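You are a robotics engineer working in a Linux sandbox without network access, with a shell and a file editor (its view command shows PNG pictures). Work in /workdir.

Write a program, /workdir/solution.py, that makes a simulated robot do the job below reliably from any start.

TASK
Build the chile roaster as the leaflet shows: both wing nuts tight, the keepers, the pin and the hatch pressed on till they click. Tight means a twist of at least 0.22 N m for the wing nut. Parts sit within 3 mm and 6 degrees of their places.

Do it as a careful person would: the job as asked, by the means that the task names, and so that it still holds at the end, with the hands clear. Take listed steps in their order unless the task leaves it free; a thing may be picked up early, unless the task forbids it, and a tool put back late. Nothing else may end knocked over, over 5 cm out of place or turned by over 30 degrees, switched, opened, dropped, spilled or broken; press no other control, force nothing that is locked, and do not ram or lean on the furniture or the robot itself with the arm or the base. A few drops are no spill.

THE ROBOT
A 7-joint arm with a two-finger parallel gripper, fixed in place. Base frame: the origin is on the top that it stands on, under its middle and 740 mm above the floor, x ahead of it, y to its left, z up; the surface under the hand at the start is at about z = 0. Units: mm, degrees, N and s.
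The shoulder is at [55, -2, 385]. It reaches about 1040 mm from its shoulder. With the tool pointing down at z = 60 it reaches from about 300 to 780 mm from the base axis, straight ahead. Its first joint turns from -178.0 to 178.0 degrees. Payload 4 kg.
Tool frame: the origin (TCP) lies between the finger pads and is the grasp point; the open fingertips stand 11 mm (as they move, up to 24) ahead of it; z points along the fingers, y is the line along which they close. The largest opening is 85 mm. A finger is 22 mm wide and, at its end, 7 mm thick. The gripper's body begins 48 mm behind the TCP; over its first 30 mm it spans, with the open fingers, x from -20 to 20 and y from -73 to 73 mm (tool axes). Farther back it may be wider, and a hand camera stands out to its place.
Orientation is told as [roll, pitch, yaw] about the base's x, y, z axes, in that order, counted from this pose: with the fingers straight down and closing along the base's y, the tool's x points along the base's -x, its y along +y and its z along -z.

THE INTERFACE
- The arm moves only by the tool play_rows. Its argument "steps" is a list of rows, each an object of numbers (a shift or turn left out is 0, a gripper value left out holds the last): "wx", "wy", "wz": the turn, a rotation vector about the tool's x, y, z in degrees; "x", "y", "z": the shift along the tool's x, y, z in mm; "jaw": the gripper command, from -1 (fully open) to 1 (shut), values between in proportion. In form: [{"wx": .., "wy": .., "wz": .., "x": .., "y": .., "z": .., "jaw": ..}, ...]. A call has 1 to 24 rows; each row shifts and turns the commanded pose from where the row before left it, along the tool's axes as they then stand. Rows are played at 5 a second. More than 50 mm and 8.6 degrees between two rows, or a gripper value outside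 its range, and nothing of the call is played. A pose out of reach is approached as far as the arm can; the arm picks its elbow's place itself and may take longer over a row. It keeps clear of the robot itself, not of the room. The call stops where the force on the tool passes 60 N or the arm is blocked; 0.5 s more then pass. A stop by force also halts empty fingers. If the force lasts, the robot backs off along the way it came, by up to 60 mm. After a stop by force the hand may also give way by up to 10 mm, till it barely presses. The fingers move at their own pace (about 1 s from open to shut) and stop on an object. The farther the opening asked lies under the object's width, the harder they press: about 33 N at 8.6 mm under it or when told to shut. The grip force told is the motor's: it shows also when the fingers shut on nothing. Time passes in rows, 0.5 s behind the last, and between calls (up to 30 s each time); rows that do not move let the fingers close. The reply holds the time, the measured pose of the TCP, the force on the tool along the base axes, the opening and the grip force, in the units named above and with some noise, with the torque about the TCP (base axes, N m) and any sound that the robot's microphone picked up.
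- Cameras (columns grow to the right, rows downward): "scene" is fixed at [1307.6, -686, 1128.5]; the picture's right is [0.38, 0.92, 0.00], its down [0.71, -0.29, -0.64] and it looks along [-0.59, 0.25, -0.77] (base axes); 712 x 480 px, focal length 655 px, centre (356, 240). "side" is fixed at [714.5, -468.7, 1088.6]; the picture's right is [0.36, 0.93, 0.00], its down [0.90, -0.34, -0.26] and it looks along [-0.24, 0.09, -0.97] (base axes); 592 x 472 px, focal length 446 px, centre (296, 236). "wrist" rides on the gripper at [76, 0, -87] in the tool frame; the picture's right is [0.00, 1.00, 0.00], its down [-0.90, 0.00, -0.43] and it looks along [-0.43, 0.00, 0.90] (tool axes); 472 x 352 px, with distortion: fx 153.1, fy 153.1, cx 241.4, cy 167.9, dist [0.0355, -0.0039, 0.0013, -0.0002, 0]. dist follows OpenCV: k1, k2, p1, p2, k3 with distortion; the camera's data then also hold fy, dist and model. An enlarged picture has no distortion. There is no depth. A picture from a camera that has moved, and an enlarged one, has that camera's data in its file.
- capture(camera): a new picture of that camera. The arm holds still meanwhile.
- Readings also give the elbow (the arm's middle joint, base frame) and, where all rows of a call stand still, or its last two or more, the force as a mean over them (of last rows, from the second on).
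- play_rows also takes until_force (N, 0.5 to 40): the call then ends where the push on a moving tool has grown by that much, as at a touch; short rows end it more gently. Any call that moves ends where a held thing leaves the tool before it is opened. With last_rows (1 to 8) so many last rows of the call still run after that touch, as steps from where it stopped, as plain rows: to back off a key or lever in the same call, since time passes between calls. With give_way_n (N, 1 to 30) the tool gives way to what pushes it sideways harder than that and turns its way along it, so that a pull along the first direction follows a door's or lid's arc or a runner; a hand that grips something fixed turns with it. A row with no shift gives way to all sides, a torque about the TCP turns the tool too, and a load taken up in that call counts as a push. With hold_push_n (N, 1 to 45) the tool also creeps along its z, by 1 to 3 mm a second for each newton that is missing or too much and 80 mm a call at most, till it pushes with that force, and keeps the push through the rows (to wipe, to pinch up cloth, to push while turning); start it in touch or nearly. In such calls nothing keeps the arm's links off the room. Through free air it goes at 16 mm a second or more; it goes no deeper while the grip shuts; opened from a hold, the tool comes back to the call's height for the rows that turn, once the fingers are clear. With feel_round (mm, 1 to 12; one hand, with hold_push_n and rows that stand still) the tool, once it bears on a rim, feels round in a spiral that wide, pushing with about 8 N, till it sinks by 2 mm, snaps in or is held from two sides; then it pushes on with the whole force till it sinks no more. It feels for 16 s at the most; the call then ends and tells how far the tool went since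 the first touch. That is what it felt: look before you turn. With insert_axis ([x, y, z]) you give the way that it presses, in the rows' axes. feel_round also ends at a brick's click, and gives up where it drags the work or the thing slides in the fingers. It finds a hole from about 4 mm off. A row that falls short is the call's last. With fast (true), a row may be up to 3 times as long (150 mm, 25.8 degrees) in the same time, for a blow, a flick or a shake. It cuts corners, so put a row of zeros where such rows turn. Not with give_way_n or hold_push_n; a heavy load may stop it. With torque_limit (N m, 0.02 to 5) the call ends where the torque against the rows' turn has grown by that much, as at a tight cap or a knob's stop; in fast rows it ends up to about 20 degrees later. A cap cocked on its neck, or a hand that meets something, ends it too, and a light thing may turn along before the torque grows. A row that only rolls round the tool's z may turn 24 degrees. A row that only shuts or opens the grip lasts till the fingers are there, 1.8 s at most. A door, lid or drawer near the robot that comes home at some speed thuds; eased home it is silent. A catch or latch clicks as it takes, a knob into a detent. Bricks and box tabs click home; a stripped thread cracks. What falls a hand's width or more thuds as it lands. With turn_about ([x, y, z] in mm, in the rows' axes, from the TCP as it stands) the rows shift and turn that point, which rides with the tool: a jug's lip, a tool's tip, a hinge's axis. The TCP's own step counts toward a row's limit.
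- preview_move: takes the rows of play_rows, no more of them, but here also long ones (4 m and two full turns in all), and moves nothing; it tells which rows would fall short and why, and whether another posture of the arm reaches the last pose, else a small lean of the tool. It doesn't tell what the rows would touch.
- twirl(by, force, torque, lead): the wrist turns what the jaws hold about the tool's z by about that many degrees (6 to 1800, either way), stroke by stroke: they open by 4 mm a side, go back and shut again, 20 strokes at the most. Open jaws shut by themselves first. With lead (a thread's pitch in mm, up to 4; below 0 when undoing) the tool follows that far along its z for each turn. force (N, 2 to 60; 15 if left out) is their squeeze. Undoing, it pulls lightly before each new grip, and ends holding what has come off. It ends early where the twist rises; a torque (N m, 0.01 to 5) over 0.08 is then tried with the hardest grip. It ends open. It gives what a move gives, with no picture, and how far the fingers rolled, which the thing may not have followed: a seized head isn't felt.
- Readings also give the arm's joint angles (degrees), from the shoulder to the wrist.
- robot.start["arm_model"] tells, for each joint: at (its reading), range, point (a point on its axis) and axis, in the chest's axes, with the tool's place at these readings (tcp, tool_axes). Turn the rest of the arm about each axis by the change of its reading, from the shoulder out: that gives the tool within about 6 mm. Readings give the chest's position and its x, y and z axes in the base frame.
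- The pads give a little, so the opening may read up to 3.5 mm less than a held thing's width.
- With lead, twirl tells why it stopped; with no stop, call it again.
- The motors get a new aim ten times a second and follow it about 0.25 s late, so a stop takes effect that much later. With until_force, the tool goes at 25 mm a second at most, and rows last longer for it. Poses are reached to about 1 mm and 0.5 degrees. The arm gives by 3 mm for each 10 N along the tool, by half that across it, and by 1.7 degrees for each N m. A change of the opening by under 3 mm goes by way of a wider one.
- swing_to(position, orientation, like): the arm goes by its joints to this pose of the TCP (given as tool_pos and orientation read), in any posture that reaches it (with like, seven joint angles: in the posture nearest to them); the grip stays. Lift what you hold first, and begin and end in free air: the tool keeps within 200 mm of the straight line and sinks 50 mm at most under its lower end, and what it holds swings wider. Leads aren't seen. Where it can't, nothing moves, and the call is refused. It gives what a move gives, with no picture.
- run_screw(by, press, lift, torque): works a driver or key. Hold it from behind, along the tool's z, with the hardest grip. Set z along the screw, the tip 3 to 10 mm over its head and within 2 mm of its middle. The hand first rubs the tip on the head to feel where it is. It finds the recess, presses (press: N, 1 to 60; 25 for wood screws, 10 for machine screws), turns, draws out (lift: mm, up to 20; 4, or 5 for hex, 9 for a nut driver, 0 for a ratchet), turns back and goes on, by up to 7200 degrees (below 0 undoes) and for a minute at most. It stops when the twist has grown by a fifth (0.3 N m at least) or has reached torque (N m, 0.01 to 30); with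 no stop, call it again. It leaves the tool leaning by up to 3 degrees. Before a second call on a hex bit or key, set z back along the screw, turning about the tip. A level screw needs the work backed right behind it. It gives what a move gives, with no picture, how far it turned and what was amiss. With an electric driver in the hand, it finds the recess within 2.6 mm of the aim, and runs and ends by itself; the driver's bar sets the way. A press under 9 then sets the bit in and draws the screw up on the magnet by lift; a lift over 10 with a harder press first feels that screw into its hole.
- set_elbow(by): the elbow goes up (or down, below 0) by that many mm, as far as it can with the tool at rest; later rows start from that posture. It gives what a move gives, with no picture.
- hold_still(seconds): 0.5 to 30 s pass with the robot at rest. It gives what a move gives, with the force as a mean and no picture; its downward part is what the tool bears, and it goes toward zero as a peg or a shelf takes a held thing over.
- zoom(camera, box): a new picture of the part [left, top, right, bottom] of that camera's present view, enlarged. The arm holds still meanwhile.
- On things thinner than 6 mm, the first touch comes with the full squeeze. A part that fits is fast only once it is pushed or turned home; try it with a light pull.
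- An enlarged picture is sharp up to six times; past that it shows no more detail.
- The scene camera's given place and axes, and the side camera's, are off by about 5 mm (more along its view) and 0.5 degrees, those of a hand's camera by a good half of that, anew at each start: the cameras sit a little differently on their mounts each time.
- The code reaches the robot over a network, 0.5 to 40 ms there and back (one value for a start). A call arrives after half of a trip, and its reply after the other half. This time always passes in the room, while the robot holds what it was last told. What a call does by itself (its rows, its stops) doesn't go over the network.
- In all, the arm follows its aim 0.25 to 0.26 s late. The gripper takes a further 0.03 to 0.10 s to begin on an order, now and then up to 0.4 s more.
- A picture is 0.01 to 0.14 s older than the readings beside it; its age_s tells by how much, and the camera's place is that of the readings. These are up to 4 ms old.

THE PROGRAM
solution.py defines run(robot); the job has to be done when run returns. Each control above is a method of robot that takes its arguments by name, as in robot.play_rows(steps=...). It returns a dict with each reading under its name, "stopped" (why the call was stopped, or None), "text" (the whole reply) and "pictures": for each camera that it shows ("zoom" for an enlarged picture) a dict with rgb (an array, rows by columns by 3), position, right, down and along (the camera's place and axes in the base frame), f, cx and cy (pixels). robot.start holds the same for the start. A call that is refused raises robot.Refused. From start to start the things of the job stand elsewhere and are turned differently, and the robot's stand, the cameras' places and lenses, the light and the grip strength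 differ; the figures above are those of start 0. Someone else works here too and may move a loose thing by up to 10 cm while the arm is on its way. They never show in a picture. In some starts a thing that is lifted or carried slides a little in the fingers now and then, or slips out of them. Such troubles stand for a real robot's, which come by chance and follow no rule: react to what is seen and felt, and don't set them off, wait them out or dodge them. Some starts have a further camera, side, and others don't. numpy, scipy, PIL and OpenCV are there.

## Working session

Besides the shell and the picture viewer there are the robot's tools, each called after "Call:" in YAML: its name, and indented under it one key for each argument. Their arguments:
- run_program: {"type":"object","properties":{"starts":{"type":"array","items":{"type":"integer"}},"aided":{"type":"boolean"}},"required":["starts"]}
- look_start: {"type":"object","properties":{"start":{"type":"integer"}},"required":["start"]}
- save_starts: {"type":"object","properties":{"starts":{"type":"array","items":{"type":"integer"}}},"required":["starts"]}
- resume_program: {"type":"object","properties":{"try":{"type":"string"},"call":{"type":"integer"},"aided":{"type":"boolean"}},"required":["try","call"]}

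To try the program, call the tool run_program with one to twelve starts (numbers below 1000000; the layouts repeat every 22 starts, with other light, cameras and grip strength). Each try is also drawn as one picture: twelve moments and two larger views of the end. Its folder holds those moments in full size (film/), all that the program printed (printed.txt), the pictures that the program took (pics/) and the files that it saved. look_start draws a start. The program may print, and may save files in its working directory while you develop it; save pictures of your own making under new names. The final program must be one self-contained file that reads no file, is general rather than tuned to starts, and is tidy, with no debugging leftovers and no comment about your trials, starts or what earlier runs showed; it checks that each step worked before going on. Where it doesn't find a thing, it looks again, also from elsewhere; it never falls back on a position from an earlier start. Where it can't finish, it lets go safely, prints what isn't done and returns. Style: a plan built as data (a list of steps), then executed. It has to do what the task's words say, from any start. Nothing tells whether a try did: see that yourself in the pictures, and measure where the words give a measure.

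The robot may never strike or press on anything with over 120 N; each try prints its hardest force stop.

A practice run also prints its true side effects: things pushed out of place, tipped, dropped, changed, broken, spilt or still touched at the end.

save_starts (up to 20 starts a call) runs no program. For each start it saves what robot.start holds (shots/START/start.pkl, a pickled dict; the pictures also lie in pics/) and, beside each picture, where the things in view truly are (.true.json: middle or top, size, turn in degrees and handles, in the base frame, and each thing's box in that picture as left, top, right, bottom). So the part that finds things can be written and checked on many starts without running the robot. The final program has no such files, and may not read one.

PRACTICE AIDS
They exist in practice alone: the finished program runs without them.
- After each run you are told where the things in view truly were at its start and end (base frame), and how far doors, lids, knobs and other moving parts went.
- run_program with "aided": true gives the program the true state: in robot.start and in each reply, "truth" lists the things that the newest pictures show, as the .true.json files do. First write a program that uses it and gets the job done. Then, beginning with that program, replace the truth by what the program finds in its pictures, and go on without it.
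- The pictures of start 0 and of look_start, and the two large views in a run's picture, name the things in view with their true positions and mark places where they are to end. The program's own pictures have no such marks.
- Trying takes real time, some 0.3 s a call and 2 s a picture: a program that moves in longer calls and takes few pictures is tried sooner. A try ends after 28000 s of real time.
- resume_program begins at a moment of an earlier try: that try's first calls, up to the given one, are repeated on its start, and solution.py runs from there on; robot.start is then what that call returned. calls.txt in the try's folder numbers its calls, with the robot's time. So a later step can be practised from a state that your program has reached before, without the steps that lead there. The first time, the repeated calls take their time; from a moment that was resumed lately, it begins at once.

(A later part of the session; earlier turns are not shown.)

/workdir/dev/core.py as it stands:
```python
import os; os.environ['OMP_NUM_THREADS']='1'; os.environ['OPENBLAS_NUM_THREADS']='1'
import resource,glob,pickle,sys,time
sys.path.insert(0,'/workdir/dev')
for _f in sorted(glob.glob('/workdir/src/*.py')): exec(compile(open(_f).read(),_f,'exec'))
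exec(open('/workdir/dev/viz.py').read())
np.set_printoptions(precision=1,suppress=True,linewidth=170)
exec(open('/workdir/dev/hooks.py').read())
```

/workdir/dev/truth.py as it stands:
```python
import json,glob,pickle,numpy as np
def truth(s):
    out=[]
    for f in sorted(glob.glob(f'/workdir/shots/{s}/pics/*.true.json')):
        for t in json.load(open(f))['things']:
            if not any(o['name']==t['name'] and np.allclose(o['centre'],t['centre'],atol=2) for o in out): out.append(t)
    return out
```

```bash
cd /workdir && sed -n 514,660p runs/059_start42/log.txt | cut -c1-170; ls runs/059_start42/ck_*
```

```text
1442 CHECKPOINT crank 1441.8 cpu 55 rss 366
1443 fit162 build d [0.45 0.12 0] r [-0 0 -0.04] sup 0.9 2258 
1443 fit163 drum d [-0.57 -0.13 0.01] r [14.8 -0 -0.01] sup 0.92 998 4
1443 lean 14.76
1454 gripped 12.7 12.6 [-0.38 0 -0.59] [-0.11 -0.13 0.01]
1461 fit164 build d [-0.15 -0.13 -0] r [-0 -0 -0.1] sup 0.93 2349 
1461 fit165 drum d [0.12 -0.14 0.02] r [2.5 0.01 0.02] sup 0.96 1010 
1461 lean 2.5
1461 route crank 21.26 lean 44.96 44.96 15 22 False [0 0 1] [0 0 1]
1464   way 135 1 2 [0 34 32 101 -11 44 -52] [-23 66 0 57 27 13 -32]
1468 fit166 crank d [0.37 0.7 0.01] r [0.17 -0.03 0.55] sup 0.99 140 
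1473 gripped 16 15 [0.66 0.42 0.65] [-0.13 0.06 0.12]
1476   way 135 2 2 [-26 71 -10 37 25 29 -21] [-6 40 0 109 -59 -20 39]
1488 pushed 2.5 (-0.03 [0.23 0.03 0]) [0.5 -0.9 0.8] 16  the force on the tool changed b
1492 fit167 crank d [-5.95 3.92 -0] r [0 0.01 0.82] sup 0.09 121 
1492 fit168 crank d [-4.75 3.94 -0.17] r [2.46 1.48 0.49] sup 0.21 468 
1492 SETBACK crank the crank isn't where it was
1498   elbow [-6 36 -5 117 -57 -26 35] [21 39 52 108 -57 38 50]
1499   raised [-6 36 -5 117 -57 -26 35] None
1500   elbow [16 34 35 115 -71 12 55] [21 39 52 108 -57 38 50]
1501   raised [12 32 29 115 -62 8 47] None
1503 fit169 build d [-0.31 0.21 -0] r [-0 0 0.3] sup 0.82 2975 
1503 fit170 holder d [-0 -0 0] r [-0 0 0] sup 0.73 1189 
1503 fit171 hatch d [-0 0 0] r [-0 0 0] sup 0.89 497 
1503 fit172 pin d [0 -0 -0] r [0 -0 0] sup 0.85 230 
1503 spot crank 0.77 [658.29 -109.47 10.1] [0 -1 0.04]
1503 CHECKPOINT crank 1502.6 cpu 61 rss 366
1503   way 135 1 1 [13 33 39 108 -44 32 40] [-32 15 -0 132 -0 13 0]
1510 fit173 build d [0.21 -0.44 -0] r [0 0 -0.26] sup 0.94 2210 
1510 fit174 drum d [0.23 0.34 0.06] r [1.79 0.01 -0.08] sup 0.89 1028 
1510 lean 4.29
1520 gripped 12.9 12.6 [-0.32 0.22 -0.12] [0.39 -0.08 0.19]
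1526 fit175 build d [0.19 0.05 -0] r [-0 -0 -0.08] sup 0.93 2501 
1526 fit176 drum d [-0.08 -0.01 0.05] r [-3.64 0.01 -0.04] sup 0.96 939 
1526 lean -3.64
1533 gripped 12.7 12.6 [-0.2 0.24 0.62] [-0.14 0 0.27]
1539 fit177 build d [0.13 -0.08 -0] r [-0 -0 -0.01] sup 0.92 2518 
1539 fit178 drum d [-0.47 -0.11 0.02] r [5.04 0.01 0.03] sup 0.96 948 
1539 lean 5.04
1540   way 55 1 1 [-18 35 18 94 -13 52 -47] [-32 36 -0 89 -5 58 128]
1556 gripped 12.8 12.6 [0.4 0.36 -0.41] [-0.49 -0.13 0.35]
1562 fit179 build d [-0.17 0.29 -0] r [-0 0 0.07] sup 0.94 2498 
1562 fit180 drum d [0.07 0.19 0.09] r [0.67 0.01 -0.12] sup 0.92 978 
1562 route crank 43.86 lean 2.18 2.16 15 22 False [0 -1 0.04] [0 -1 0.04]
1565   way 135 1 2 [-27 35 2 94 -2 51 123] [-12 51 0 71 -1 60 -17]
1574 fit181 crank d [0.05 0.12 0.01] r [0.02 -0.01 0.36] sup 0.92 173 
1580 gripped 15.8 15 [0.2 -0.58 0.25] [-0.01 -0.03 0.29]
1586 pushed 2.5 (0.18 [0.42 -0.15 0]) [-0.1 -0.3 -0.3] 15.8  the force on the tool changed b
1590 fit182 crank d [0.07 -0.27 0.01] r [-0 -0 -0.5] sup 0.92 173 
1590 route crank 29.19 lean 30.07 60.72 18.4 22 False [-0 -1 0.04] [0.98 0 0.21]
1596 fit183 crank d [-0.9 0.13 0.02] r [-0.03 0.04 -0.98] sup 0.88 185 
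1601 gripped 18.6 18.4 [0.44 -1.01 -0.74] [0.1 0.05 0.13]
1609 pushed 2.5 (0.09 [-0.29 0.04 0]) [0.6 -0.7 0.6] 18.6  the force on the tool changed b
1614 fit184 crank d [0.32 0.13 -0] r [0.02 -0.03 -0.05] sup 0.81 185 
1614 fit185 crank d [-0.28 -0.51 0.64] r [0.41 0.02 0.57] sup 0.87 534 
1614 route crank 6.25 lean 49.46 40.92 18.4 22 True [0.98 0 0.21] [0 0.01 1]
1616   way 55 2 1 [-64 91 -47 38 -10 74 97] [4 69 0 74 67 55 -125]
1617   way 95 2 2 [-65 87 -48 41 -11 74 95] [4 64 -0 76 66 56 -122]
1618   way 135 2 2 [-66 83 -48 44 -12 75 93] [4 60 0 76 63 57 -118]
1619   way 175 2 2 [-66 79 -49 45 -12 76 90] [4 56 0 76 61 59 -114]
1620   way 215 2 2 [-66 76 -49 45 -13 78 88] [4 53 0 76 59 61 -110]
1622   way 255 2 2 [-66 73 -50 44 -14 80 85] [4 49 0 74 57 64 -105]
1635 fit186 crank d [0.45 0.23 -0.01] r [-0.01 -0.01 -1.33] sup 0.86 173 
1640 gripped 18.7 18.4 [-0.16 -0.27 0.26] [-0.28 0.13 0.13]
1642 hover (0.72 0.63 0.55)
1645 fit187 build d [0.33 0.64 -0] r [-0 0 0.06] sup 0.87 1640 
1645 fit188 crank d [-0.4 0.32 -0.4] r [0.82 0.82 -0.32] sup 0.87 408 
1645 SETBACK crank the crank has slid too far in the fingers
1647   way 55 2 2 [-5 84 -20 26 46 103 -10] [0 58 -0 102 -52 -34 29]
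1649   way 95 2 2 [-5 81 -19 28 45 106 -9] [0 53 -0 102 -57 -32 36]
1650   way 135 2 2 [-5 77 -19 28 45 108 -7] [0 48 -0 103 -64 -30 44]
1651   way 175 2 2 [-5 75 -18 26 45 111 -5] [0 43 0 102 -73 -28 54]
1652   way 215 2 2 [-6 68 -19 35 44 111 -7] [0 39 -0 101 -84 -27 66]
1654   way 255 2 2 [-6 66 -18 31 44 115 -3] [0 35 -0 99 -96 -27 79]
1655   way 295 2 2 [-9 57 -21 45 43 113 -8] [0 31 0 97 -108 -28 92]
1656   way 335 2 2 [-10 52 -21 48 42 115 -7] [0 28 -0 93 -118 -30 104]
1657   way 375 2 2 [-10 44 -19 56 39 114 -6] [0 26 -0 89 -127 -34 115]
1659   way 415 2 2 [-12 36 -19 62 38 115 -6] [0 24 0 85 -134 -38 123]
1659 SETBACK crank there is no free way for the arm
1659   way 135 1 2 [-12 36 -19 62 38 115 -6] [0 48 -0 103 -64 -30 44]
1659   way 175 1 2 [-12 36 -19 62 38 115 -6] [0 43 0 102 -73 -28 54]
1659   way 215 1 2 [-12 36 -19 62 38 115 -6] [0 39 -0 101 -84 -27 66]
1659   way 255 1 2 [-12 36 -19 62 38 115 -6] [0 35 -0 99 -96 -27 79]
1659   way 295 1 2 [-12 36 -19 62 38 115 -6] [0 31 0 97 -108 -28 92]
1659   way 335 1 2 [-12 36 -19 62 38 115 -6] [0 28 -0 93 -118 -30 104]
1659   way 375 1 2 [-12 36 -19 62 38 115 -6] [0 26 -0 89 -127 -34 115]
1659   way 415 1 2 [-12 36 -19 62 38 115 -6] [0 24 0 85 -134 -38 123]
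1659 SETBACK crank there is no free way for the arm
1661   way 135 1 2 [-12 36 -19 62 38 115 -6] [0 48 -0 103 -64 -30 44]
1661   way 175 1 2 [-12 36 -19 62 38 115 -6] [0 43 0 102 -73 -28 54]
1661   way 215 1 2 [-12 36 -19 62 38 115 -6] [0 39 -0 101 -84 -27 66]
1661   way 255 1 2 [-12 36 -19 62 38 115 -6] [0 35 -0 99 -96 -27 79]
1661   way 295 1 2 [-12 36 -19 62 38 115 -6] [0 31 0 97 -108 -28 92]
1661   way 335 1 2 [-12 36 -19 62 38 115 -6] [0 28 -0 93 -118 -30 104]
1661   way 375 1 2 [-12 36 -19 62 38 115 -6] [0 26 -0 89 -127 -34 115]
1661   way 415 1 2 [-12 36 -19 62 38 115 -6] [0 24 0 85 -134 -38 123]
1661 SETBACK crank there is no free way for the arm
1662   way 135 1 2 [-12 36 -19 62 38 115 -6] [0 48 -0 103 -64 -30 44]
1662   way 175 1 2 [-12 36 -19 62 38 115 -6] [0 43 0 102 -73 -28 54]
1662   way 215 1 2 [-12 36 -19 62 38 115 -6] [0 39 -0 101 -84 -27 66]
1662   way 255 1 2 [-12 36 -19 62 38 115 -6] [0 35 -0 99 -96 -27 79]
1662   way 295 1 2 [-12 36 -19 62 38 115 -6] [0 31 0 97 -108 -28 92]
1662   way 335 1 2 [-12 36 -19 62 38 115 -6] [0 28 -0 93 -118 -30 104]
1662   way 375 1 2 [-12 36 -19 62 38 115 -6] [0 26 -0 89 -127 -34 115]
1662   way 415 1 2 [-12 36 -19 62 38 115 -6] [0 24 0 85 -134 -38 123]
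1662 SETBACK crank there is no free way for the arm
1663   way 135 1 2 [-12 36 -19 62 38 115 -6] [0 48 -0 103 -64 -30 44]
1663   way 175 1 2 [-12 36 -19 62 38 115 -6] [0 43 0 102 -73 -28 54]
1663   way 215 1 2 [-12 36 -19 62 38 115 -6] [0 39 -0 101 -84 -27 66]
1663   way 255 1 2 [-12 36 -19 62 38 115 -6] [0 35 -0 99 -96 -27 79]
1663   way 295 1 2 [-12 36 -19 62 38 115 -6] [0 31 0 97 -108 -28 92]
1663   way 335 1 2 [-12 36 -19 62 38 115 -6] [0 28 -0 93 -118 -30 104]
1663   way 375 1 2 [-12 36 -19 62 38 115 -6] [0 26 -0 89 -127 -34 115]
1663   way 415 1 2 [-12 36 -19 62 38 115 -6] [0 24 0 85 -134 -38 123]
1663 SETBACK crank there is no free way for the arm
1665   way 135 1 2 [-12 36 -19 62 38 115 -6] [0 48 -0 103 -64 -30 44]
1665   way 175 1 2 [-12 36 -19 62 38 115 -6] [0 43 0 102 -73 -28 54]
1665   way 215 1 2 [-12 36 -19 62 38 115 -6] [0 39 -0 101 -84 -27 66]
1665   way 255 1 2 [-12 36 -19 62 38 115 -6] [0 35 -0 99 -96 -27 79]
1665   way 295 1 2 [-12 36 -19 62 38 115 -6] [0 31 0 97 -108 -28 92]
1665   way 335 1 2 [-12 36 -19 62 38 115 -6] [0 28 -0 93 -118 -30 104]
1665   way 375 1 2 [-12 36 -19 62 38 115 -6] [0 26 -0 89 -127 -34 115]
1665   way 415 1 2 [-12 36 -19 62 38 115 -6] [0 24 0 85 -134 -38 123]
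1665 SETBACK crank there is no free way for the arm
1666   way 135 1 2 [-12 36 -19 62 38 115 -6] [0 48 -0 103 -64 -30 44]
1666   way 175 1 2 [-12 36 -19 62 38 115 -6] [0 43 0 102 -73 -28 54]
1666   way 215 1 2 [-12 36 -19 62 38 115 -6] [0 39 -0 101 -84 -27 66]
1666   way 255 1 2 [-12 36 -19 62 38 115 -6] [0 35 -0 99 -96 -27 79]
1666   way 295 1 2 [-12 36 -19 62 38 115 -6] [0 31 0 97 -108 -28 92]
1666   way 335 1 2 [-12 36 -19 62 38 115 -6] [0 28 -0 93 -118 -30 104]
1666   way 375 1 2 [-12 36 -19 62 38 115 -6] [0 26 -0 89 -127 -34 115]
1666   way 415 1 2 [-12 36 -19 62 38 115 -6] [0 24 0 85 -134 -38 123]
1667   way 135 1 2 [-12 36 -19 62 38 115 -6] [0 48 -0 103 -64 -30 44]
1667   way 175 1 2 [-12 36 -19 62 38 115 -6] [0 43 0 102 -73 -28 54]
1667   way 215 1 2 [-12 36 -19 62 38 115 -6] [0 39 -0 101 -84 -27 66]
1667   way 255 1 2 [-12 36 -19 62 38 115 -6] [0 35 -0 99 -96 -27 79]
1667   way 295 1 2 [-12 36 -19 62 38 115 -6] [0 31 0 97 -108 -28 92]
1667   way 335 1 2 [-12 36 -19 62 38 115 -6] [0 28 -0 93 -118 -30 104]
1667   way 375 1 2 [-12 36 -19 62 38 115 -6] [0 26 -0 89 -127 -34 115]
1667   way 415 1 2 [-12 36 -19 62 38 115 -6] [0 24 0 85 -134 -38 123]
1669   way 135 1 2 [-12 36 -19 62 38 115 -6] [0 48 -0 103 -64 -30 44]
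1669   way 175 1 2 [-12 36 -19 62 38 115 -6] [0 43 0 102 -73 -28 54]
1669   way 215 1 2 [-12 36 -19 62 38 115 -6] [0 39 -0 101 -84 -27 66]
1669   way 255 1 2 [-12 36 -19 62 38 115 -6] [0 35 -0 99 -96 -27 79]
1669   way 295 1 2 [-12 36 -19 62 38 115 -6] [0 31 0 97 -108 -28 92]
1669   way 335 1 2 [-12 36 -19 62 38 115 -6] [0 28 -0 93 -118 -30 104]
1669   way 375 1 2 [-12 36 -19 62 38 115 -6] [0 26 -0 89 -127 -34 115]
runs/059_start42/ck_117.4.pkl
runs/059_start42/ck_1301.3.pkl
runs/059_start42/ck_1338.3.pkl
runs/059_start42/ck_1374.8.pkl
runs/059_start42/ck_1407.4.pkl
runs/059_start42/ck_144.8.pkl
runs/059_start42/ck_1441.8.pkl
runs/059_start42/ck_1502.6.pkl
runs/059_start42/ck_196.7.pkl
runs/059_start42/ck_782.0.pkl
runs/059_start42/ck_810.3.pkl
runs/059_start42/ck_82.7.pkl
```

```bash
cd /workdir && cat src/f_grips.py
```

```text
# ----------------------------------------------------------------------------
# How parts rest and are gripped, and the search for grips that lead a part to its place.
# ----------------------------------------------------------------------------

STAND_OFF = 70.0     # the hand comes in along its fingers from this far
REGRIP_COST = 12.0
STEEPEST = 66        # the hand leans by no more than this over the table
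STANDING = ("base", "holder", "leaflet")     # these are always found upright on the table


def resting(kind, down):
    """The pose over the origin of a part that lies on the face of its hull nearest to this direction."""
    shape = SHAPES[kind]
    faces = ConvexHull(shape.corners).equations[:, :3]
    down = faces[np.argmax(faces @ unit(np.array(down, float)))] if np.count_nonzero(down) > 1 else down
    pose = turn(unit(cross(down, -Z) + 1e-6 * X), angle_between(down, -Z)) @ shift(-shape.middle)
    return shift(0, 0, -lowest([(shape, pose)])) @ pose


def make_rests():
    """For each part, the firm poses that it may be put down in, and others that it may be found in."""
    faces = {
        "upright": ([-Z, -X, (0, 0.97, 0.25), (0, -0.97, 0.25)], [(0.9, 0, 0.45)]),
        "nut": ([-Z], [(0.3, 0.95, 0.1), (-0.3, 0.95, 0.1), Y, Z]),
        "spreader": ([-Z, Z, Y], []),
        "drum": ([-Z, Z, *((0, s * 0.87, t * 0.5) for s in (-1, 1) for t in (-1, 1))], []),
        "keeper": ([-Z, Z, X], [Y]),
        "crank": ([(0.02, 1, -0.04), (0.02, -1, -0.04), (-0.98, 0, -0.2)], [-Z, -X]),
        "pin": ([X, Z], [-Z]),
        "hatch": ([-Z], [(0, 0.8, 0.6), (0.4, 0, 0.9)]),
    }
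    firm, other = ({kind: [resting(kind, down) for down in groups[i]] for kind, groups in faces.items()} for i in (0, 1))
    return firm | {kind: [ORIGIN] for kind in STANDING}, other | {kind: [] for kind in STANDING}


FIRM_RESTS, OTHER_RESTS = make_rests()


@dataclass(eq=False)
class Grip:
    """pose: the tool in the part's frame. Only an exact grip serves to fit the part. graze: mm less to keep off the table."""
    pose: np.ndarray
    width: float
    spare: float
    cost: float
    exact: bool = False
    graze: float = 0.0


def grips(centre, across, toward, width, depths, leans=range(-165, 181, 15), sides=(0,), spare=(22, 10), cost=0.0, exact=True):
    """Grips that close along across, with the fingertips each of the depths past the centre."""
    for sign, lean, side, (i, depth), (j, extra) in itertools.product((1, -1), leans, sides, enumerate(depths), enumerate(spare)):
        pose = frame(sign * across, apply(turn(across, lean), toward), centre) @ shift(side, 0, depth - tip_reach(width))
        yield Grip(pose, width, min(extra, 85 - width), cost + 0.6 * i + 0.8 * j + abs(side) / 8, exact)


def round_grips(centre, axis, width, depths, **options):
    """The grips across a round piece, from all sides."""
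    first = cross(axis, Y)
    return [grip for angle in range(0, 180, 30) for grip in grips(centre, apply(turn(axis, angle), first), -axis, width, depths, **options)]


def make_grips():
    edgewise = (0, -7, 7)
    return {
        "upright": [*grips((-33, 0, 85), X, -Z, 5.8, (14,), spare=(30, 14)),
                    *grips((-33, 0, 100), Y, -Z, 33.8, (10, 1), cost=2, exact=False),
                    *grips((6, 0, 2.4), Z, -X, 4.8, (12,), range(-60, 61, 15), exact=False),
                    *(grip for s in (-1, 1) for grip in grips((-2, s * 30, 2.4), Z, -s * Y, 4.8, (10,), range(-90, 91, 15), exact=False))],
        "nut": [*grips((0, 0, 8), Y, -Z, 14, (5, 1), range(-60, 61, 15)),
                *grips((0, 0, 18), Y, -Z, 3.2, (4,), range(-15, 16, 15), cost=2),
                *grips((0, 0, 18), Y, -Z, 3.2, (5,), range(-45, 46, 15), (-9, 9), exact=False),
                *grips((0, 0, 16), X, -Z, 35.6, (10, 4), sides=edgewise, cost=0.5)],
        "spreader": [grip for x in (0, -16, 16) for grip in grips((x, 0, 9), Y, -Z, 53.8, (6, 2, -2), cost=abs(x) / 30)]
        + [grip for x in (-52, 52) for grip in grips((x, 0, 9), Y, -Z, 53.8, (6, 2, -2), range(-45, 46, 15), cost=1, exact=False)]
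        + [grip for x in (-30, 30) for grip in grips((x, 0, 1), Y, -Z, 53.8, (5,), (-135, -120, 120, 135), exact=False)]
        + [grip for s in (-1, 1) for grip in grips((0, s * 16, 8), Z, -s * Y, 16, (6,), range(-60, 61, 15), exact=False)],
        "drum": [grip for s in (-1, 1) for grip in grips((s * 58.7, 0, 45.7), X, -Z, 12.6, (26, 16), range(-20, 21, 10), spare=(20, 10))]
        + [grip for s in (-1, 1) for grip in round_grips((s * 85.5, 0, 0), X, 15.8, (9,), leans=(-90, 90), cost=6, exact=False)],
        "keeper": [*grips((0, 0, 10), Y, -Z, 43.8, (7, 3), sides=edgewise),
                   *grips((0, 0, 10), X, -Z, 15.2, (7, 3), sides=edgewise, cost=0.5),
                   *grips((0, 0, 8.5), Z, X, 17, (5,), exact=False)],
        "crank": [*round_grips((12, 0, 0), X, 22.2, (8, 4), leans=(-90, -75, -60, -45, 45, 60, 75, 90)),
                  *round_grips((38, 0, -50), X, 18.4, (7, 3, -0.5), leans=range(-105, 106, 15), cost=1),
                  *grips((7.5, 0, 0), X, -Z, 15, (8, 4), range(-105, 106, 15), cost=1, exact=False),
                  *round_grips((54, 0, -50), X, 18.4, (10, 5), leans=range(-60, 61, 15), cost=1.5)],
        "pin": [*round_grips((0, 0, 31), Z, 14, (7, 3.5), sides=edgewise), *round_grips((0, 0, 28.5), Z, 14, (5,), cost=1),
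                *round_grips((0, 0, 28.5), Z, 14, (5,), leans=(-135, -120, 120, 135), sides=(-6.5, 6.5), exact=False)],
        "hatch": round_grips((0, 0, 22), Z, 20, (10, 6, 2), leans=range(-75, 76, 15))
        + [*grips((0, 0, 7), Y, -Z, 47.4, (5,), sides=(0, -20, 20), cost=2, exact=False)],
        "holder": [*grips((-28, 20, 76), Y, -Z, 23.6, (12,), range(-60, 61, 15))],
    }


GRIPS = make_grips()


def pinch(points, tip):
    """The middle and width of these points, in the tool's axes, short of this depth, and how askew the pads would meet them."""
    points = points[points[:, 2] < tip]
    low, high = points[:, 1].min(), points[:, 1].max()
    one, other = (points[np.abs(points[:, 1] - side) < 0.7][:, ::2] for side in (low, high))
    offset = np.maximum(0, np.maximum(one.min(0) - other.max(0), other.min(0) - one.max(0)))
    return (low + high) / 2, high - low, norm(offset) / (high - low + 1)


def rough_grips(thing):
    """Grips from above on any piece of a thing, however it lies, that the pads meet squarely and well within their edges."""
    cloud, found = np.vstack([thing.shape.cloud, thing.shape.skin[0]]), []
    slants = [(0, 0), *itertools.product((15, 30, 45), range(0, 360, 45))]
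    for (lean, heading), spin in itertools.product(slants, range(0, 180, 12)):
        axes = placed(inverse(thing.pose), 0 * X) @ turn(Z, heading) @ turn(Y, lean) @ turn(Z, spin) @ DOWN
        points = cloud @ axes[:3, :3]
        for x, depth in itertools.product(np.linspace(points[:, 0].min() - 3, points[:, 0].max() + 3, 7), (6, 9, 13, 20)):
            inner, band = (points[np.abs(points[:, 0] - x) < half] for half in (9, 11))
            tip = inner[:, 2].min() + depth
            (y, width, askew), held = pinch(band, tip), pinch(inner, tip - 2)[1]
            if 2.5 < width < min(held + 0.7, 76) and askew < 0.25:
                cost = 6 + 8 * askew + (lean / 32) ** 2 + 12 / depth + abs(x - points[:, 0].mean()) / 15
                pose = axes @ shift(x, y, tip - tip_reach(width))
                found += [Grip(pose @ turn(Z, side), width, spare, cost + 8 / spare) for side in (0, 180) for spare in (12, 6)]
    return sorted(found, key=lambda grip: grip.cost + random.random())[:600]


def grazing_grips(nut):
    """Grips across the wings of a nut on its side, with one fingertip on the table to catch the low wing."""
    wings, axis = nut.pose[:3, 0], nut.pose[:3, 2] * (1, 1, 0)
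    across = wings * (1, 1, 0.3)
    fingers = cross(across, axis) * -np.sign(cross(across, axis)[2])
    for up, side in itertools.product((18, 23), (1, -1)):
        tool = frame(side * across, fingers, apply(nut.pose, up * Z))
        tool = tool @ shift(0, 0, lowest([(hand_at(35), tool)]) + 1)
        yield Grip(inverse(nut.pose) @ tool, 35, 10, up / 10 + random.random(), graze=3)


def makeshift_grips(thing):
    if thing.kind == "nut" and abs(thing.pose[2, 2]) < 0.25:
        return list(grazing_grips(thing))
    return [] if thing.kind == "drum" else rough_grips(thing)


@functools.cache
def suits(kind, grip):
    """Whether the shut hand keeps off the rest of the part; the drum is hollow."""
    return kind == "drum" and grip.exact or gap(hand_at(grip.width + 1), grip.pose, SHAPES[kind], ORIGIN, 1) > -0.2


@dataclass(eq=False)
class Station:
    """A part's place in its host's frame, the direction that it comes in along, and how far it goes in.

    The part may be let go as much as slack short of its place.
    """
    host: Thing
    place: np.ndarray
    along: np.ndarray = field(default_factory=lambda: -Z)
    stroke: float = 25.0
    cost: float = 0.0
    slack: float = 0.0

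    @property
    def pose(self):
        return self.host.pose @ self.place

    @property
    def way(self):
        return self.host.pose[:3, :3] @ self.along

    def release(self, shape, grip):
        """Where a part is let go on the table: tipped on its edge if the hand would lean too far. None if it would fall over."""
        place, fingers = self.place, (self.place @ grip.pose)[:3, 2]
        tip = angle_between(fingers, -Z) - STEEPEST + 3
        if tip > 3:
            corners, centre = apply(place, shape.corners), apply(place, shape.centre)
            plumb = centre[:2] + unit(fingers[:2]) * centre[2] * np.tan(np.radians(tip + 7))
            if cv2.pointPolygonTest(cv2.convexHull(np.float32(corners[corners[:, 2] < 1.5, :2])), plumb.tolist(), False) < 0:
                return None
            tipped = turn(unit(cross(fingers, -Z)), tip)
            edge = corners[apply(tipped, corners)[:, 2].argmin()]
            place = shift(*edge[:2], 0) @ tipped @ shift(-edge) @ place
        return replace(self, place=shift(self.slack * Z) @ place)


def awkwardness(cell, thing, station, grip, least=1.4):
    """How tight or strained it is to hold the thing at the station with this grip; None if under least mm are left."""
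    tool = station.pose @ grip.pose
    shut, opened = hand_at(grip.width + 1), hand_at(grip.width + grip.spare)
    if lowest([(shut, tool), (opened, tool)]) < least - grip.graze:
        return None
    back, lifted = tool @ shift(0, 0, -STAND_OFF), shift(-station.way * (station.stroke + 15)) @ tool
    postures = [posture(pose) for pose in (tool, back, lifted)]
    if any(q is None or abs(roll(q) - roll(postures[0])) > 70 for q in postures):
        return None
    shapes = [(opened, tool + t * (back - tool)) for t in (0, 0.2, 0.4, 0.7, 1)]
    shapes += [(shut, tool + t * (lifted - tool)) for t in np.linspace(0, 1, int(station.stroke / 10) + 3)]
    room = cell.room(shapes, 10, [thing])
    if room < least or not all(cell.arm_is_free(q) for q in postures[:2]):
        return None
    q = postures[0]
    return (10 - room) ** 2 / 25 + (max(0, abs(q[6]) - 130) / 20) ** 2 + max(0, 28 - q[3]) / 20 + abs(q[2]) / 50


def can_grip(cell, thing, pose):
    """Whether an easy grip would take the thing at this pose."""
    station = Station(cell.one("stand"), pose, stroke=6)
    easy = [grip for grip in GRIPS[thing.kind] if grip.cost < 1.5 and grip.pose[:3, 2] @ pose[2, :3] < -0.7]
    return any(suits(thing.kind, grip) and awkwardness(cell, thing, station, grip) is not None for grip in easy)


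def find_route(cell, thing, start, stops, goals, makeshift=False):
    """The easiest way from start to one of the goals: its cost, its first grip and the station that this leads to.

    The search runs over grips and stations in turn; what a link really costs is worked out when its turn comes.
    A makeshift way may be longer, begin with any grip that there is room for, and let the thing tip into its rests.
    """
    family = GRIPS[thing.kind] + (makeshift_grips(thing) if makeshift else [])
    fingers, own = np.array([grip.pose[:3, 2] for grip in family]), np.array([grip.cost for grip in family])
    order, queue, done = itertools.count(), [], {start}

    @functools.cache
    def leaning(station, tipping=False):
        lean = np.degrees(np.arccos(np.clip(-fingers @ station.pose[2, :3], -1, 1)))
        limit = 135 if tipping else 92 if station in goals or station.host.kind != "stand" else STEEPEST
        return np.where(lean < limit, (lean / 32) ** 2 + REGRIP_COST * (lean > STEEPEST) + station.cost, np.inf)

    def links(node, cost):
        """The links that lead on from a station or a grip's number, the most promising first."""
        if isinstance(node, Station):
            costs = cost + leaning(node) + own
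            for i in np.argsort(costs + to_goal):
                yield costs[i] + to_goal[i], costs[i], i, node, i
        else:
            costs = [(cost + leaning(goal)[node], goal) for goal in goals * family[node].exact]
            costs += [(cost + REGRIP_COST + leaning(stop, makeshift)[node], stop) for stop in stops]
            for total, station in sorted(costs, key=lambda link: link[0]):
                yield total, total, station, station if station in goals else station.release(thing.shape, family[node]), node

    def offer(source, path):
        link = next(source, None)
        if link is not None and link[0] < (8 if makeshift else 5) * REGRIP_COST:
            heapq.heappush(queue, (link[0], next(order), *link[1:], path, source))

    to_goal = np.min([leaning(goal) for goal in goals], 0) + [0 if grip.exact else np.inf for grip in family]
    to_goal = np.minimum(to_goal, REGRIP_COST)
    offer(links(start, 0.0), ())
    best = (np.inf,)
    for tries in range(300000):
        if not queue or queue[0][0] > best[0] - tries / 120:
            break
        total, _, cost, node, station, i, path, source = heapq.heappop(queue)
        if source is not None:
            offer(source, path)
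            is_new = station and node not in done and suits(thing.kind, family[i])
            extra = awkwardness(cell, thing, station, family[i]) if is_new else None
            if extra is not None and node in goals:
                best = min(best, (cost + extra, next(order), family[path[0]], (*path, node)[1]))
            elif extra is not None:
                heapq.heappush(queue, (total + extra, next(order), cost + extra, node, station, i, path, None))
        elif node not in done:
            done.add(node)
            offer(links(node, cost), (*path, node))
    DBG.append(tries)
    if best[0] == np.inf:
        raise Setback(f"no grip leads the {thing.kind} to its place")
    return best[0], *best[2:]
```

```bash
cd /workdir && cat dev/dry.py dev/replay.py dev/hooks.py | head -260; grep -n "" runs/059_start42/calls.txt | tail -30 | cut -c1-220
```

```text
"""dry run: planning only, with a kinematic stand-in for the robot"""
exec(open('/workdir/dev/core.py').read())
from truth import truth
import traceback
class Again(Exception): pass
class Fake:
    class Refused(Exception): pass
    def __init__(s,start): s.start=start; s.t=0; s.arm={}
    def reply(s,stopped=None):
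        o=Rotation.from_matrix((s.pose@DOWN)[:3,:3]).as_euler('xyz',degrees=True)
        return dict(time=s.t,tool_pos=s.pose[:3,3].tolist(),orientation=o.tolist(),ft_force=[0,0,0],wrist_torque=[0,0,0],width=s.width,stopped=stopped,text='',**{'joint angles':list(s.q)})
    def check(s,what):
        c=s.f.cell; sh=[(hand_at(s.width),s.pose)]
        r=c.room(sh,1,s.skip())
        if c.held and not s.inserting: r=min(r,c.room([(c.held.shape,s.pose@c.in_hand)],1,[t for t in c.things if apart(c.held.pose,s.pose@c.in_hand)[0]<45 and False]) if apart(s.f.source.pose,s.pose@c.in_hand)[0]>s.f.source.stroke+5 else 1)
        if r<0.3:
            s.warn.add(f'{s.step}:{what}:touch')
            note('TOUCH',what,r,[(t.kind,gap(*sh[0],t.shape,t.pose,3),c.held and gap(c.held.shape,s.pose@c.in_hand,t.shape,t.pose,3)) for t in c.things if t is not c.held and min(gap(*sh[0],t.shape,t.pose,3),gap(c.held.shape,s.pose@c.in_hand,t.shape,t.pose,3) if c.held else 3)<1])
        if not c.arm_is_free(s.q,0):
            fa=[(LINKS[1],link_poses(s.q)[1])]; k=f'{s.step}:{what}'; o=s.arm.get(k,(-99,99)); s.arm[k]=(max(o[0],round(c.behind(s.q))),min(o[1],round(c.room(fa,12,c.every('stand')))))
    def skip(s): return s.target
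    def play_rows(s,steps,**o):
        assert 1<=len(steps)<=24
        for r in steps:
            d=np.array([r.get(k,0) for k in 'xyz']); w=np.array([r.get(k,0) for k in ('wx','wy','wz')]); m=3 if o.get('fast') else 1
            assert norm(d)<=50*m and (norm(w)<=8.6*m or norm(w[:2])<1e-3 and abs(w[2])<=24),(r,o)
            s.pose=s.pose@shift(d)@turn(w); s.t+=max(.2,norm(d)/25 if 'until_force' in o else 0)
            if 'jaw' in r: s.width=max((1-r['jaw'])*42.5,s.stop_at if r['jaw']>0.99 or s.width>=s.stop_at>0 else 0)
            q=posture(s.pose)
            if q is None: s.warn.add(f'{s.step}:unreach'); note('UNREACH',s.q,s.pose[:3,3])
            else:
                if abs(roll(q)-roll(s.q))>100: s.warn.add(f'{s.step}:rolljump'); note('ROLLJUMP',s.q,q)
                if norm(q-s.q)>100: note('JUMP',s.q,q,sys._getframe(2).f_code.co_name,sys._getframe(3).f_code.co_name)
                if norm(d)+norm(w)>0:
                    s.q=followed(s.q,s.pose)
                    if s.q[0]>88: s.q=min(q,flipped(q),key=lambda x:norm(x-s.q))
                    if abs(s.q[6])>175: s.warn.add(f'{s.step}:q7')
            if norm(d)+norm(w)>0: s.check(sys._getframe(3).f_code.co_name+'/'+sys._getframe(4).f_code.co_name)
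        s.t+=.5
        return s.reply()
    def set_elbow(s,by):
        s.q=akin(posture(s.pose),s.q); s.warn.add(f'{s.step}:elbow'); return s.reply()
    def swing_to(s,position,orientation,like):
        s.t+=np.abs(np.array(like)-s.q).max()/25+.5; s.q=np.array(like); s.pose=link_poses(s.q)[2]
        s.pose=placed(ORIGIN,position); s.pose[:3,:3]=Rotation.from_euler('xyz',orientation,degrees=True).as_matrix()@DOWN[:3,:3]
        return s.reply()
def setup(layout,ck=None):
    run=[r for r in sorted(glob.glob('runs/03[5-9]_start*')) if int(r.split('start')[1])%22==layout][0]
    d=pickle.load(open(ck or sorted(glob.glob(run+'/ck_*.pkl'))[0],'rb'))
    r=Fake(d['start']); f=Fitter(r); restore(f,d); f.cell.note_table(); r.f=f; r.pose=d['aim']; r.q=posture(r.pose); r.width=85.; r.stop_at=0; r.warn=set(); r.target=[]; r.inserting=False; r.step=''; r.routes=[]
    f.arm.take(r.reply(),r.pose); _F[0]=f
    e=f.eyes; e.confirm=lambda t:None; e.sight=lambda:None
    e.examine=lambda t:e.come_to_see(t)
    def inspect(t,st): t.pose=st.pose; e.come_to_see(t); r.inserting=False; r.target=[]
    e.inspect=inspect
    th=f.take_hold
    def th2(t): r.stop_at=f.grip.width; r.target=[t]; th(t)
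    f.take_hold=th2
    pick=f.pick
    def pick2(t): r.stop_at=f.grip.width; r.target=[t]; r.inserting=False; r.routes.append(f"{angle_between((t.pose@f.grip.pose)[:3,2],-Z):.0f}>{angle_between((f.goal.pose@f.grip.pose)[:3,2],-Z):.0f}"); pick(t)
    f.pick=pick2
    def push(st,force,past,*a,**k):
        r.inserting=True; f.arm.line(shift(st.way*f.offset(st)[0])@f.arm.aim,2.5,until_force=force); f.arm.sounds+=['snap']; return 0
    f.push=push
    shove=f.shove
    def shove2(ts):
        r.stop_at=0; r.target=list(ts); n=len(f.cell.things); s=[(t,next(f.shoves(t),None)) for t in ts]; shove(ts)
        if all(x[1] is None for x in s):
            if ts[0] in f.cell.things: r.routes.append('holder'); raise Again()
            f.cell.things.append(ts[0])
        elif len(f.cell.things)<n:
            t,(tool,mv)=[x for x in s if x[1] is not None][0]; t.pose=shift(mv-7*unit(mv))@t.pose; f.cell.things.append(t); r.routes.append(f'shove{angle_between(tool[:3,2],-Z):.0f}/{angle_between(mv,(SHOULDER-t.middle)*(1,1,0)):.0f}'); raise Again()
    f.shove=shove2
    return r,f
def nutjob(r,f,step,seat):
    nut=f.parts[step.nut]; j=NutJob(f,nut); j.look=lambda:True; n=0; used=collections.Counter(); r.target=[nut]; r.inserting=True
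    stroke=j.stroke
    while j.turned<400 and n<25:
        j.find_nut(); h,a,b=j.best_stroke(False); r.stop_at=3 if h.bears==SNUG else 14; stroke(h,a,b); n+=1
    out=f'{n/j.turned*180:.1f}/half'
    bad=''
    for a in range(-90,90,15):
        nut.pose=j.seat@turn(Z,a)
        try: h,s0,s1=j.best_stroke(True); bad+=('P' if h.press else 'T' if h.bears==TIGHT else 'c' if h.gain>=0 else 'h').swapcase() if s0-s1+min(0,h.gain)<25 else ('P' if h.press else 'T' if h.bears==TIGHT else 'C' if h.gain>=0 else 'H')
        except Setback: bad+='-'
    f.parts[step.name]=nut
    return out+':'+bad.replace('C','C')
if __name__=='__main__':
  LOG[0]=open('/dev/null','w') if '-v' not in sys.argv else sys.stdout
  for L in [int(a) for a in sys.argv[1:] if a.isdigit()]:
    r,f=setup(L); out=[]; t0=time.time(); T=true_things(truth(L))
    err=[(min([norm((o.middle-t.middle)) for o in T if o.kind==t.kind] or [0]),t.kind) for t in f.cell.things if t.kind not in ('stand','leaflet')]
    out.append('err%.1f%s'%max(err))
    for st in PLAN[1:]:
        r.step=st.name.replace(' ','_'); r.routes=[]; t1=time.time()
        try:
            if isinstance(st,Tighten):
                if '-n' in sys.argv: out.append(nutjob(r,f,st,0))
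                else: f.parts[st.name]=f.parts[st.nut]; f.parts[st.nut].pose=f.parts[st.nut].pose@shift(0,0,-6)
            elif isinstance(st,Secure): r.stop_at=0; r.target=list(f.clicked); [f.press_again(t) for t in r.target]
            elif isinstance(st,Touch):
                t=f.parts[st.part]; r.target=[t]; r.stop_at=f.grip.width; pl=inverse(t.host.pose)@t.pose; t.pose=t.pose@turn(Y,4.5*(t.kind=='crank')); out.append('steer%d'%f.steer(t,pl)); t.pose=t.host.pose@pl
            elif isinstance(st,TidyUp): st.do(f); out+=r.routes
            elif isinstance(st,Fit):
                for _ in range(7):
                    with contextlib.suppress(Again): st.do(f); break
                else: raise Setback('shoves')
                out.append(st.kind[:3]+':'+','.join(r.routes))
        except Setback as e:
            out.append(f'[{st.name}: {e} {r.routes}]')
            if '-v' in sys.argv: traceback.print_exc()
            if isinstance(st,Fit):
                t=f.cell.held or [t for t in f.cell.every(st.kind) if not t.host][0]; f.cell.held=None
                t.host=f.parts[st.host]; t.pose=t.host.pose@st.place; f.parts[st.name]=t
        if time.time()-t1>8: out[-1]+=f'({time.time()-t1:.0f}s)'
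    print(L,*out,f'sim {r.t:.0f}',*sorted(r.warn),r.arm,flush=True)
"""views of an earlier run: views_at(run, t0, t1, fitter)"""
from PIL import Image
def ck_before(run,t):
    return max((p for p in glob.glob(f'runs/{run}/ck_*.pkl') if float(p.split('ck_')[1][:-4])<=t),key=lambda p:float(p.split('ck_')[1][:-4]))
def views_at(run,t0,t1,f):
    calls=[l.split() for l in open(f'runs/{run}/calls.txt')]; times=[float(c[1]) for c in calls if len(c)>3 and c[3]=='zoom']
    pics=sorted(glob.glob(f'runs/{run}/pics/*_zoom.json'),key=lambda p:int(p.split('/')[-1].split('_')[0])); assert len(pics)==len(times),(len(pics),len(times))
    out=[]
    for t,p in zip(times,pics):
        if t0<=t<=t1:
            d=json.load(open(p)); d['rgb']=np.array(Image.open(p[:-5]+'.png').convert('RGB'))
            name=next((n for n in f.eyes.fixed if norm(f.eyes.whole[n].given[:3,3]-d['position'])<1),'wrist')
            out.append(View(d,f.eyes.cameras[name]))
    return out
import json,re
_N=[0]; _F=[None]; LOG=[sys.stdout]
def note(*a):
    f=_F[0]; t=f.arm.reply['time'] if f else 0
    if t>LIMIT[0] and LOG[0] is not sys.stdout: LIMIT[0]=1e9; raise SystemExit('time')
    def r(x):
        if isinstance(x,(float,np.floating)): return f'{x:.2f}'.rstrip('0').rstrip('.')
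        if isinstance(x,np.ndarray): return '['+' '.join(r(float(v)) for v in x.ravel())+']'
        if isinstance(x,(tuple,list)): return '('+' '.join(r(v) for v in x)+')'
        return str(x)[:110]
    print(f'{t:.0f}',*[r(x) for x in a],flush=True,file=LOG[0])
def trace(tag,bodies,views,before,n=""):
    _N[0]+=1
    if _F[0] is None: return
    for b,p in list(zip(bodies,before))[:1]:
        note(f'fit{_N[0]}',tag,'d',b.axes.T@(apply(b.pose,b.shape.middle)-apply(p,b.shape.middle)),'r',b.axes.T@rotvec(b.pose@inverse(p)),'sup',b.support,b.samples,n if n!=1 else '')
    ims=[overlay(v,[p for b in bodies for p in b.parts]) for v in views]
    if ims: mont(ims,f'fit{_N[0]:03d}.jpg',len(ims),(472,352),False)
KIND={'roaster base':'base','roaster upright':'upright','flame spreader':'spreader','mesh drum':'drum','crank':'crank','wing nut':'nut','axle keeper':'keeper','drum hatch':'hatch','linch pin':'pin','crank holder':'holder','chile roaster leaflet':'leaflet'}
def true_things(T):
    out=[]
    for t in T:
        k=KIND[t['name']]; c=np.array(t['centre'],float); R=turn(Z,t['yaw']); sh=SHAPES[k]
        if k=='leaflet': P=placed(R,(c[0],c[1],0))@shift(0,-96,0)
        elif k=='pin' and t['tilt']>170: P=placed(R@turn(X,180),(c[0],c[1],37.2))
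        elif k=='pin' and t['tilt']>20: P=shift(c)@R@turn(X,t['tilt'])@shift(0,0,-18.6)
        elif k=='crank' and t['tilt']>20: P=shift(c)@R@turn(X,t['tilt'])@shift(-sh.middle)
        elif k=='crank': P=shift(c)@R@shift(-sh.middle)
        else: P=placed(R,(c[0],c[1],0))@shift(-sh.middle[0],0,-sh.low[2] if k!='base' else 0)
        out.append(Thing(k,P))
    return out
def seed(f,robot):
    """things from the saved truth of the layout whose base is nearest"""
    from truth import truth
    tp=np.array(robot.start['tool_pos'])
    s=min(range(20),key=lambda s:norm(np.array(pickle.load(open(f'/workdir/shots/{s}/start.pkl','rb'))['tool_pos'])-tp))
    T=truth(s)
    if not any('leaflet' in t['name'] for t in T): T+= [LEAF[s]] if s in LEAF else []
    f.cell.things+=true_things(T); f.layout=s
    b=f.cell.one('base'); b.host=f.cell.one("stand")
    if f.cell.every('leaflet') and f.cell.one('leaflet').pose[:3,0]@b.pose[:3,0]<0: b.pose=b.pose@turn(Z,180)
    f.parts['base']=b; f.cell.table=ConvexHull(np.vstack([t.middle[:2] for t in f.cell.things])).equations
    note('layout',s,sorted(t.kind for t in f.cell.things))
LEAF={}; LIMIT=[2500]; VARIANT=[0,0]
def save(f,tag):
    c=f.cell; ix=lambda t:None if t is None or t not in c.things else c.things.index(t)
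    if c.held or not f.parts: return
    pickle.dump(dict(things=[(t.kind,t.pose,ix(t.host)) for t in c.things],fix={k:x.fix for k,x in f.eyes.cameras.items()},start=f.first,aim=f.arm.aim,tag=tag,
        pos=f.arm.reply['tool_pos'],table=c.table,sounds=f.arm.sounds,parts={k:ix(t) for k,t in f.parts.items()}),open(f"ck_{f.arm.reply['time']:.1f}.pkl",'wb'))
    note('CHECKPOINT',tag,f.arm.reply['time'],'cpu',round(time.process_time()),'rss',resource.getrusage(resource.RUSAGE_SELF).ru_maxrss//1024)
def restore(f,d):
    T=f.cell.things=[Thing(k,p) for k,p,_ in d['things']]
    for t,(_,_,h) in zip(T,d['things']): t.host=None if h is None else T[h]
    for k,x in d['fix'].items(): f.eyes.cameras[k].fix=x
    f.parts={k:None if i is None else T[i] for k,i in d['parts'].items()}; f.cell.table=d['table']; f.first=d['start']; f.tag=d['tag']; f.arm.sounds=list(d.get('sounds',[])); f.clicked=[f.parts[n] for n in ('left keeper','right keeper','linch pin','hatch') if n in f.parts]
def begin(robot):
    st=robot.start; LOG[0]=open('log.txt','w')
    if st['time']==0:
        f=Fitter(robot); _F[0]=f; f.first=st; f.tag=None; return f
    c=[pickle.load(open(p,'rb')) for p in sorted(glob.glob(f"/workdir/runs/*/ck_*.pkl")) if abs(float(p.split('ck_')[1][:-4])-st['time'])<8]
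    d=min(c[::-1],key=lambda d:round(norm(np.array(d['pos'])-st['tool_pos'])))
    robot.start=d['start']; f=Fitter(robot); _F[0]=f; f.arm.take(st,d['aim']); restore(f,d)
    note('RESUMED',d['tag']); return f
DBG=[]
def keep_views(views):
    mont([overlay(v,_F[0].cell.scenery()[1:]) for v in views],'survey.jpg',2,(1000,700),False)
    names={id(c):n for n,c in _F[0].eyes.cameras.items()}
    pickle.dump([dict(name=names[id(v.camera)],rgb=cv2.imencode('.png',v.rgb)[1],given=v.given,f=v.f,centre=v.centre,fix=v.camera.fix,blockers=[p for s,p in v.blockers]) for v in views],open('views.pkl','wb'))

import traceback
def note_trace(e):
    if not isinstance(e,Setback): traceback.print_exc(file=LOG[0]); print('BUG',repr(e)[:200])
1027:1027 1632.7 s swing_to
1028:1028 1634.9 s play_rows
1029:1029 1634.9 s zoom
1030:1030 1635.7 s play_rows
1031:1031 1638.9 s play_rows
1032:1032 1640.0 s play_rows
1033:1033 1641.6 s play_rows
1034:1034 1644.8 s play_rows
1035:1035 1644.8 s zoom
1036:1036 1644.9 s zoom
1037:1037 1644.9 s zoom
1038:1038 1645.9 s play_rows
1039:1039 1647.4 s play_rows
1040:1040 1648.6 s play_rows
1041:1041 1649.8 s play_rows
1042:1042 1651.1 s play_rows
1043:1043 1652.3 s play_rows
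1044:1044 1653.5 s play_rows
1045:1045 1654.9 s play_rows
1046:1046 1656.1 s play_rows
1047:1047 1657.3 s play_rows
1048:1048 1658.6 s play_rows
1049:1049 1659.3 s play_rows
1050:1050 1660.7 s play_rows
1051:1051 1662.0 s play_rows
1052:1052 1663.3 s play_rows
1053:1053 1664.6 s play_rows
1054:1054 1666.0 s play_rows
1055:1055 1667.4 s play_rows
1056:1056 1668.8 s play_rows
```

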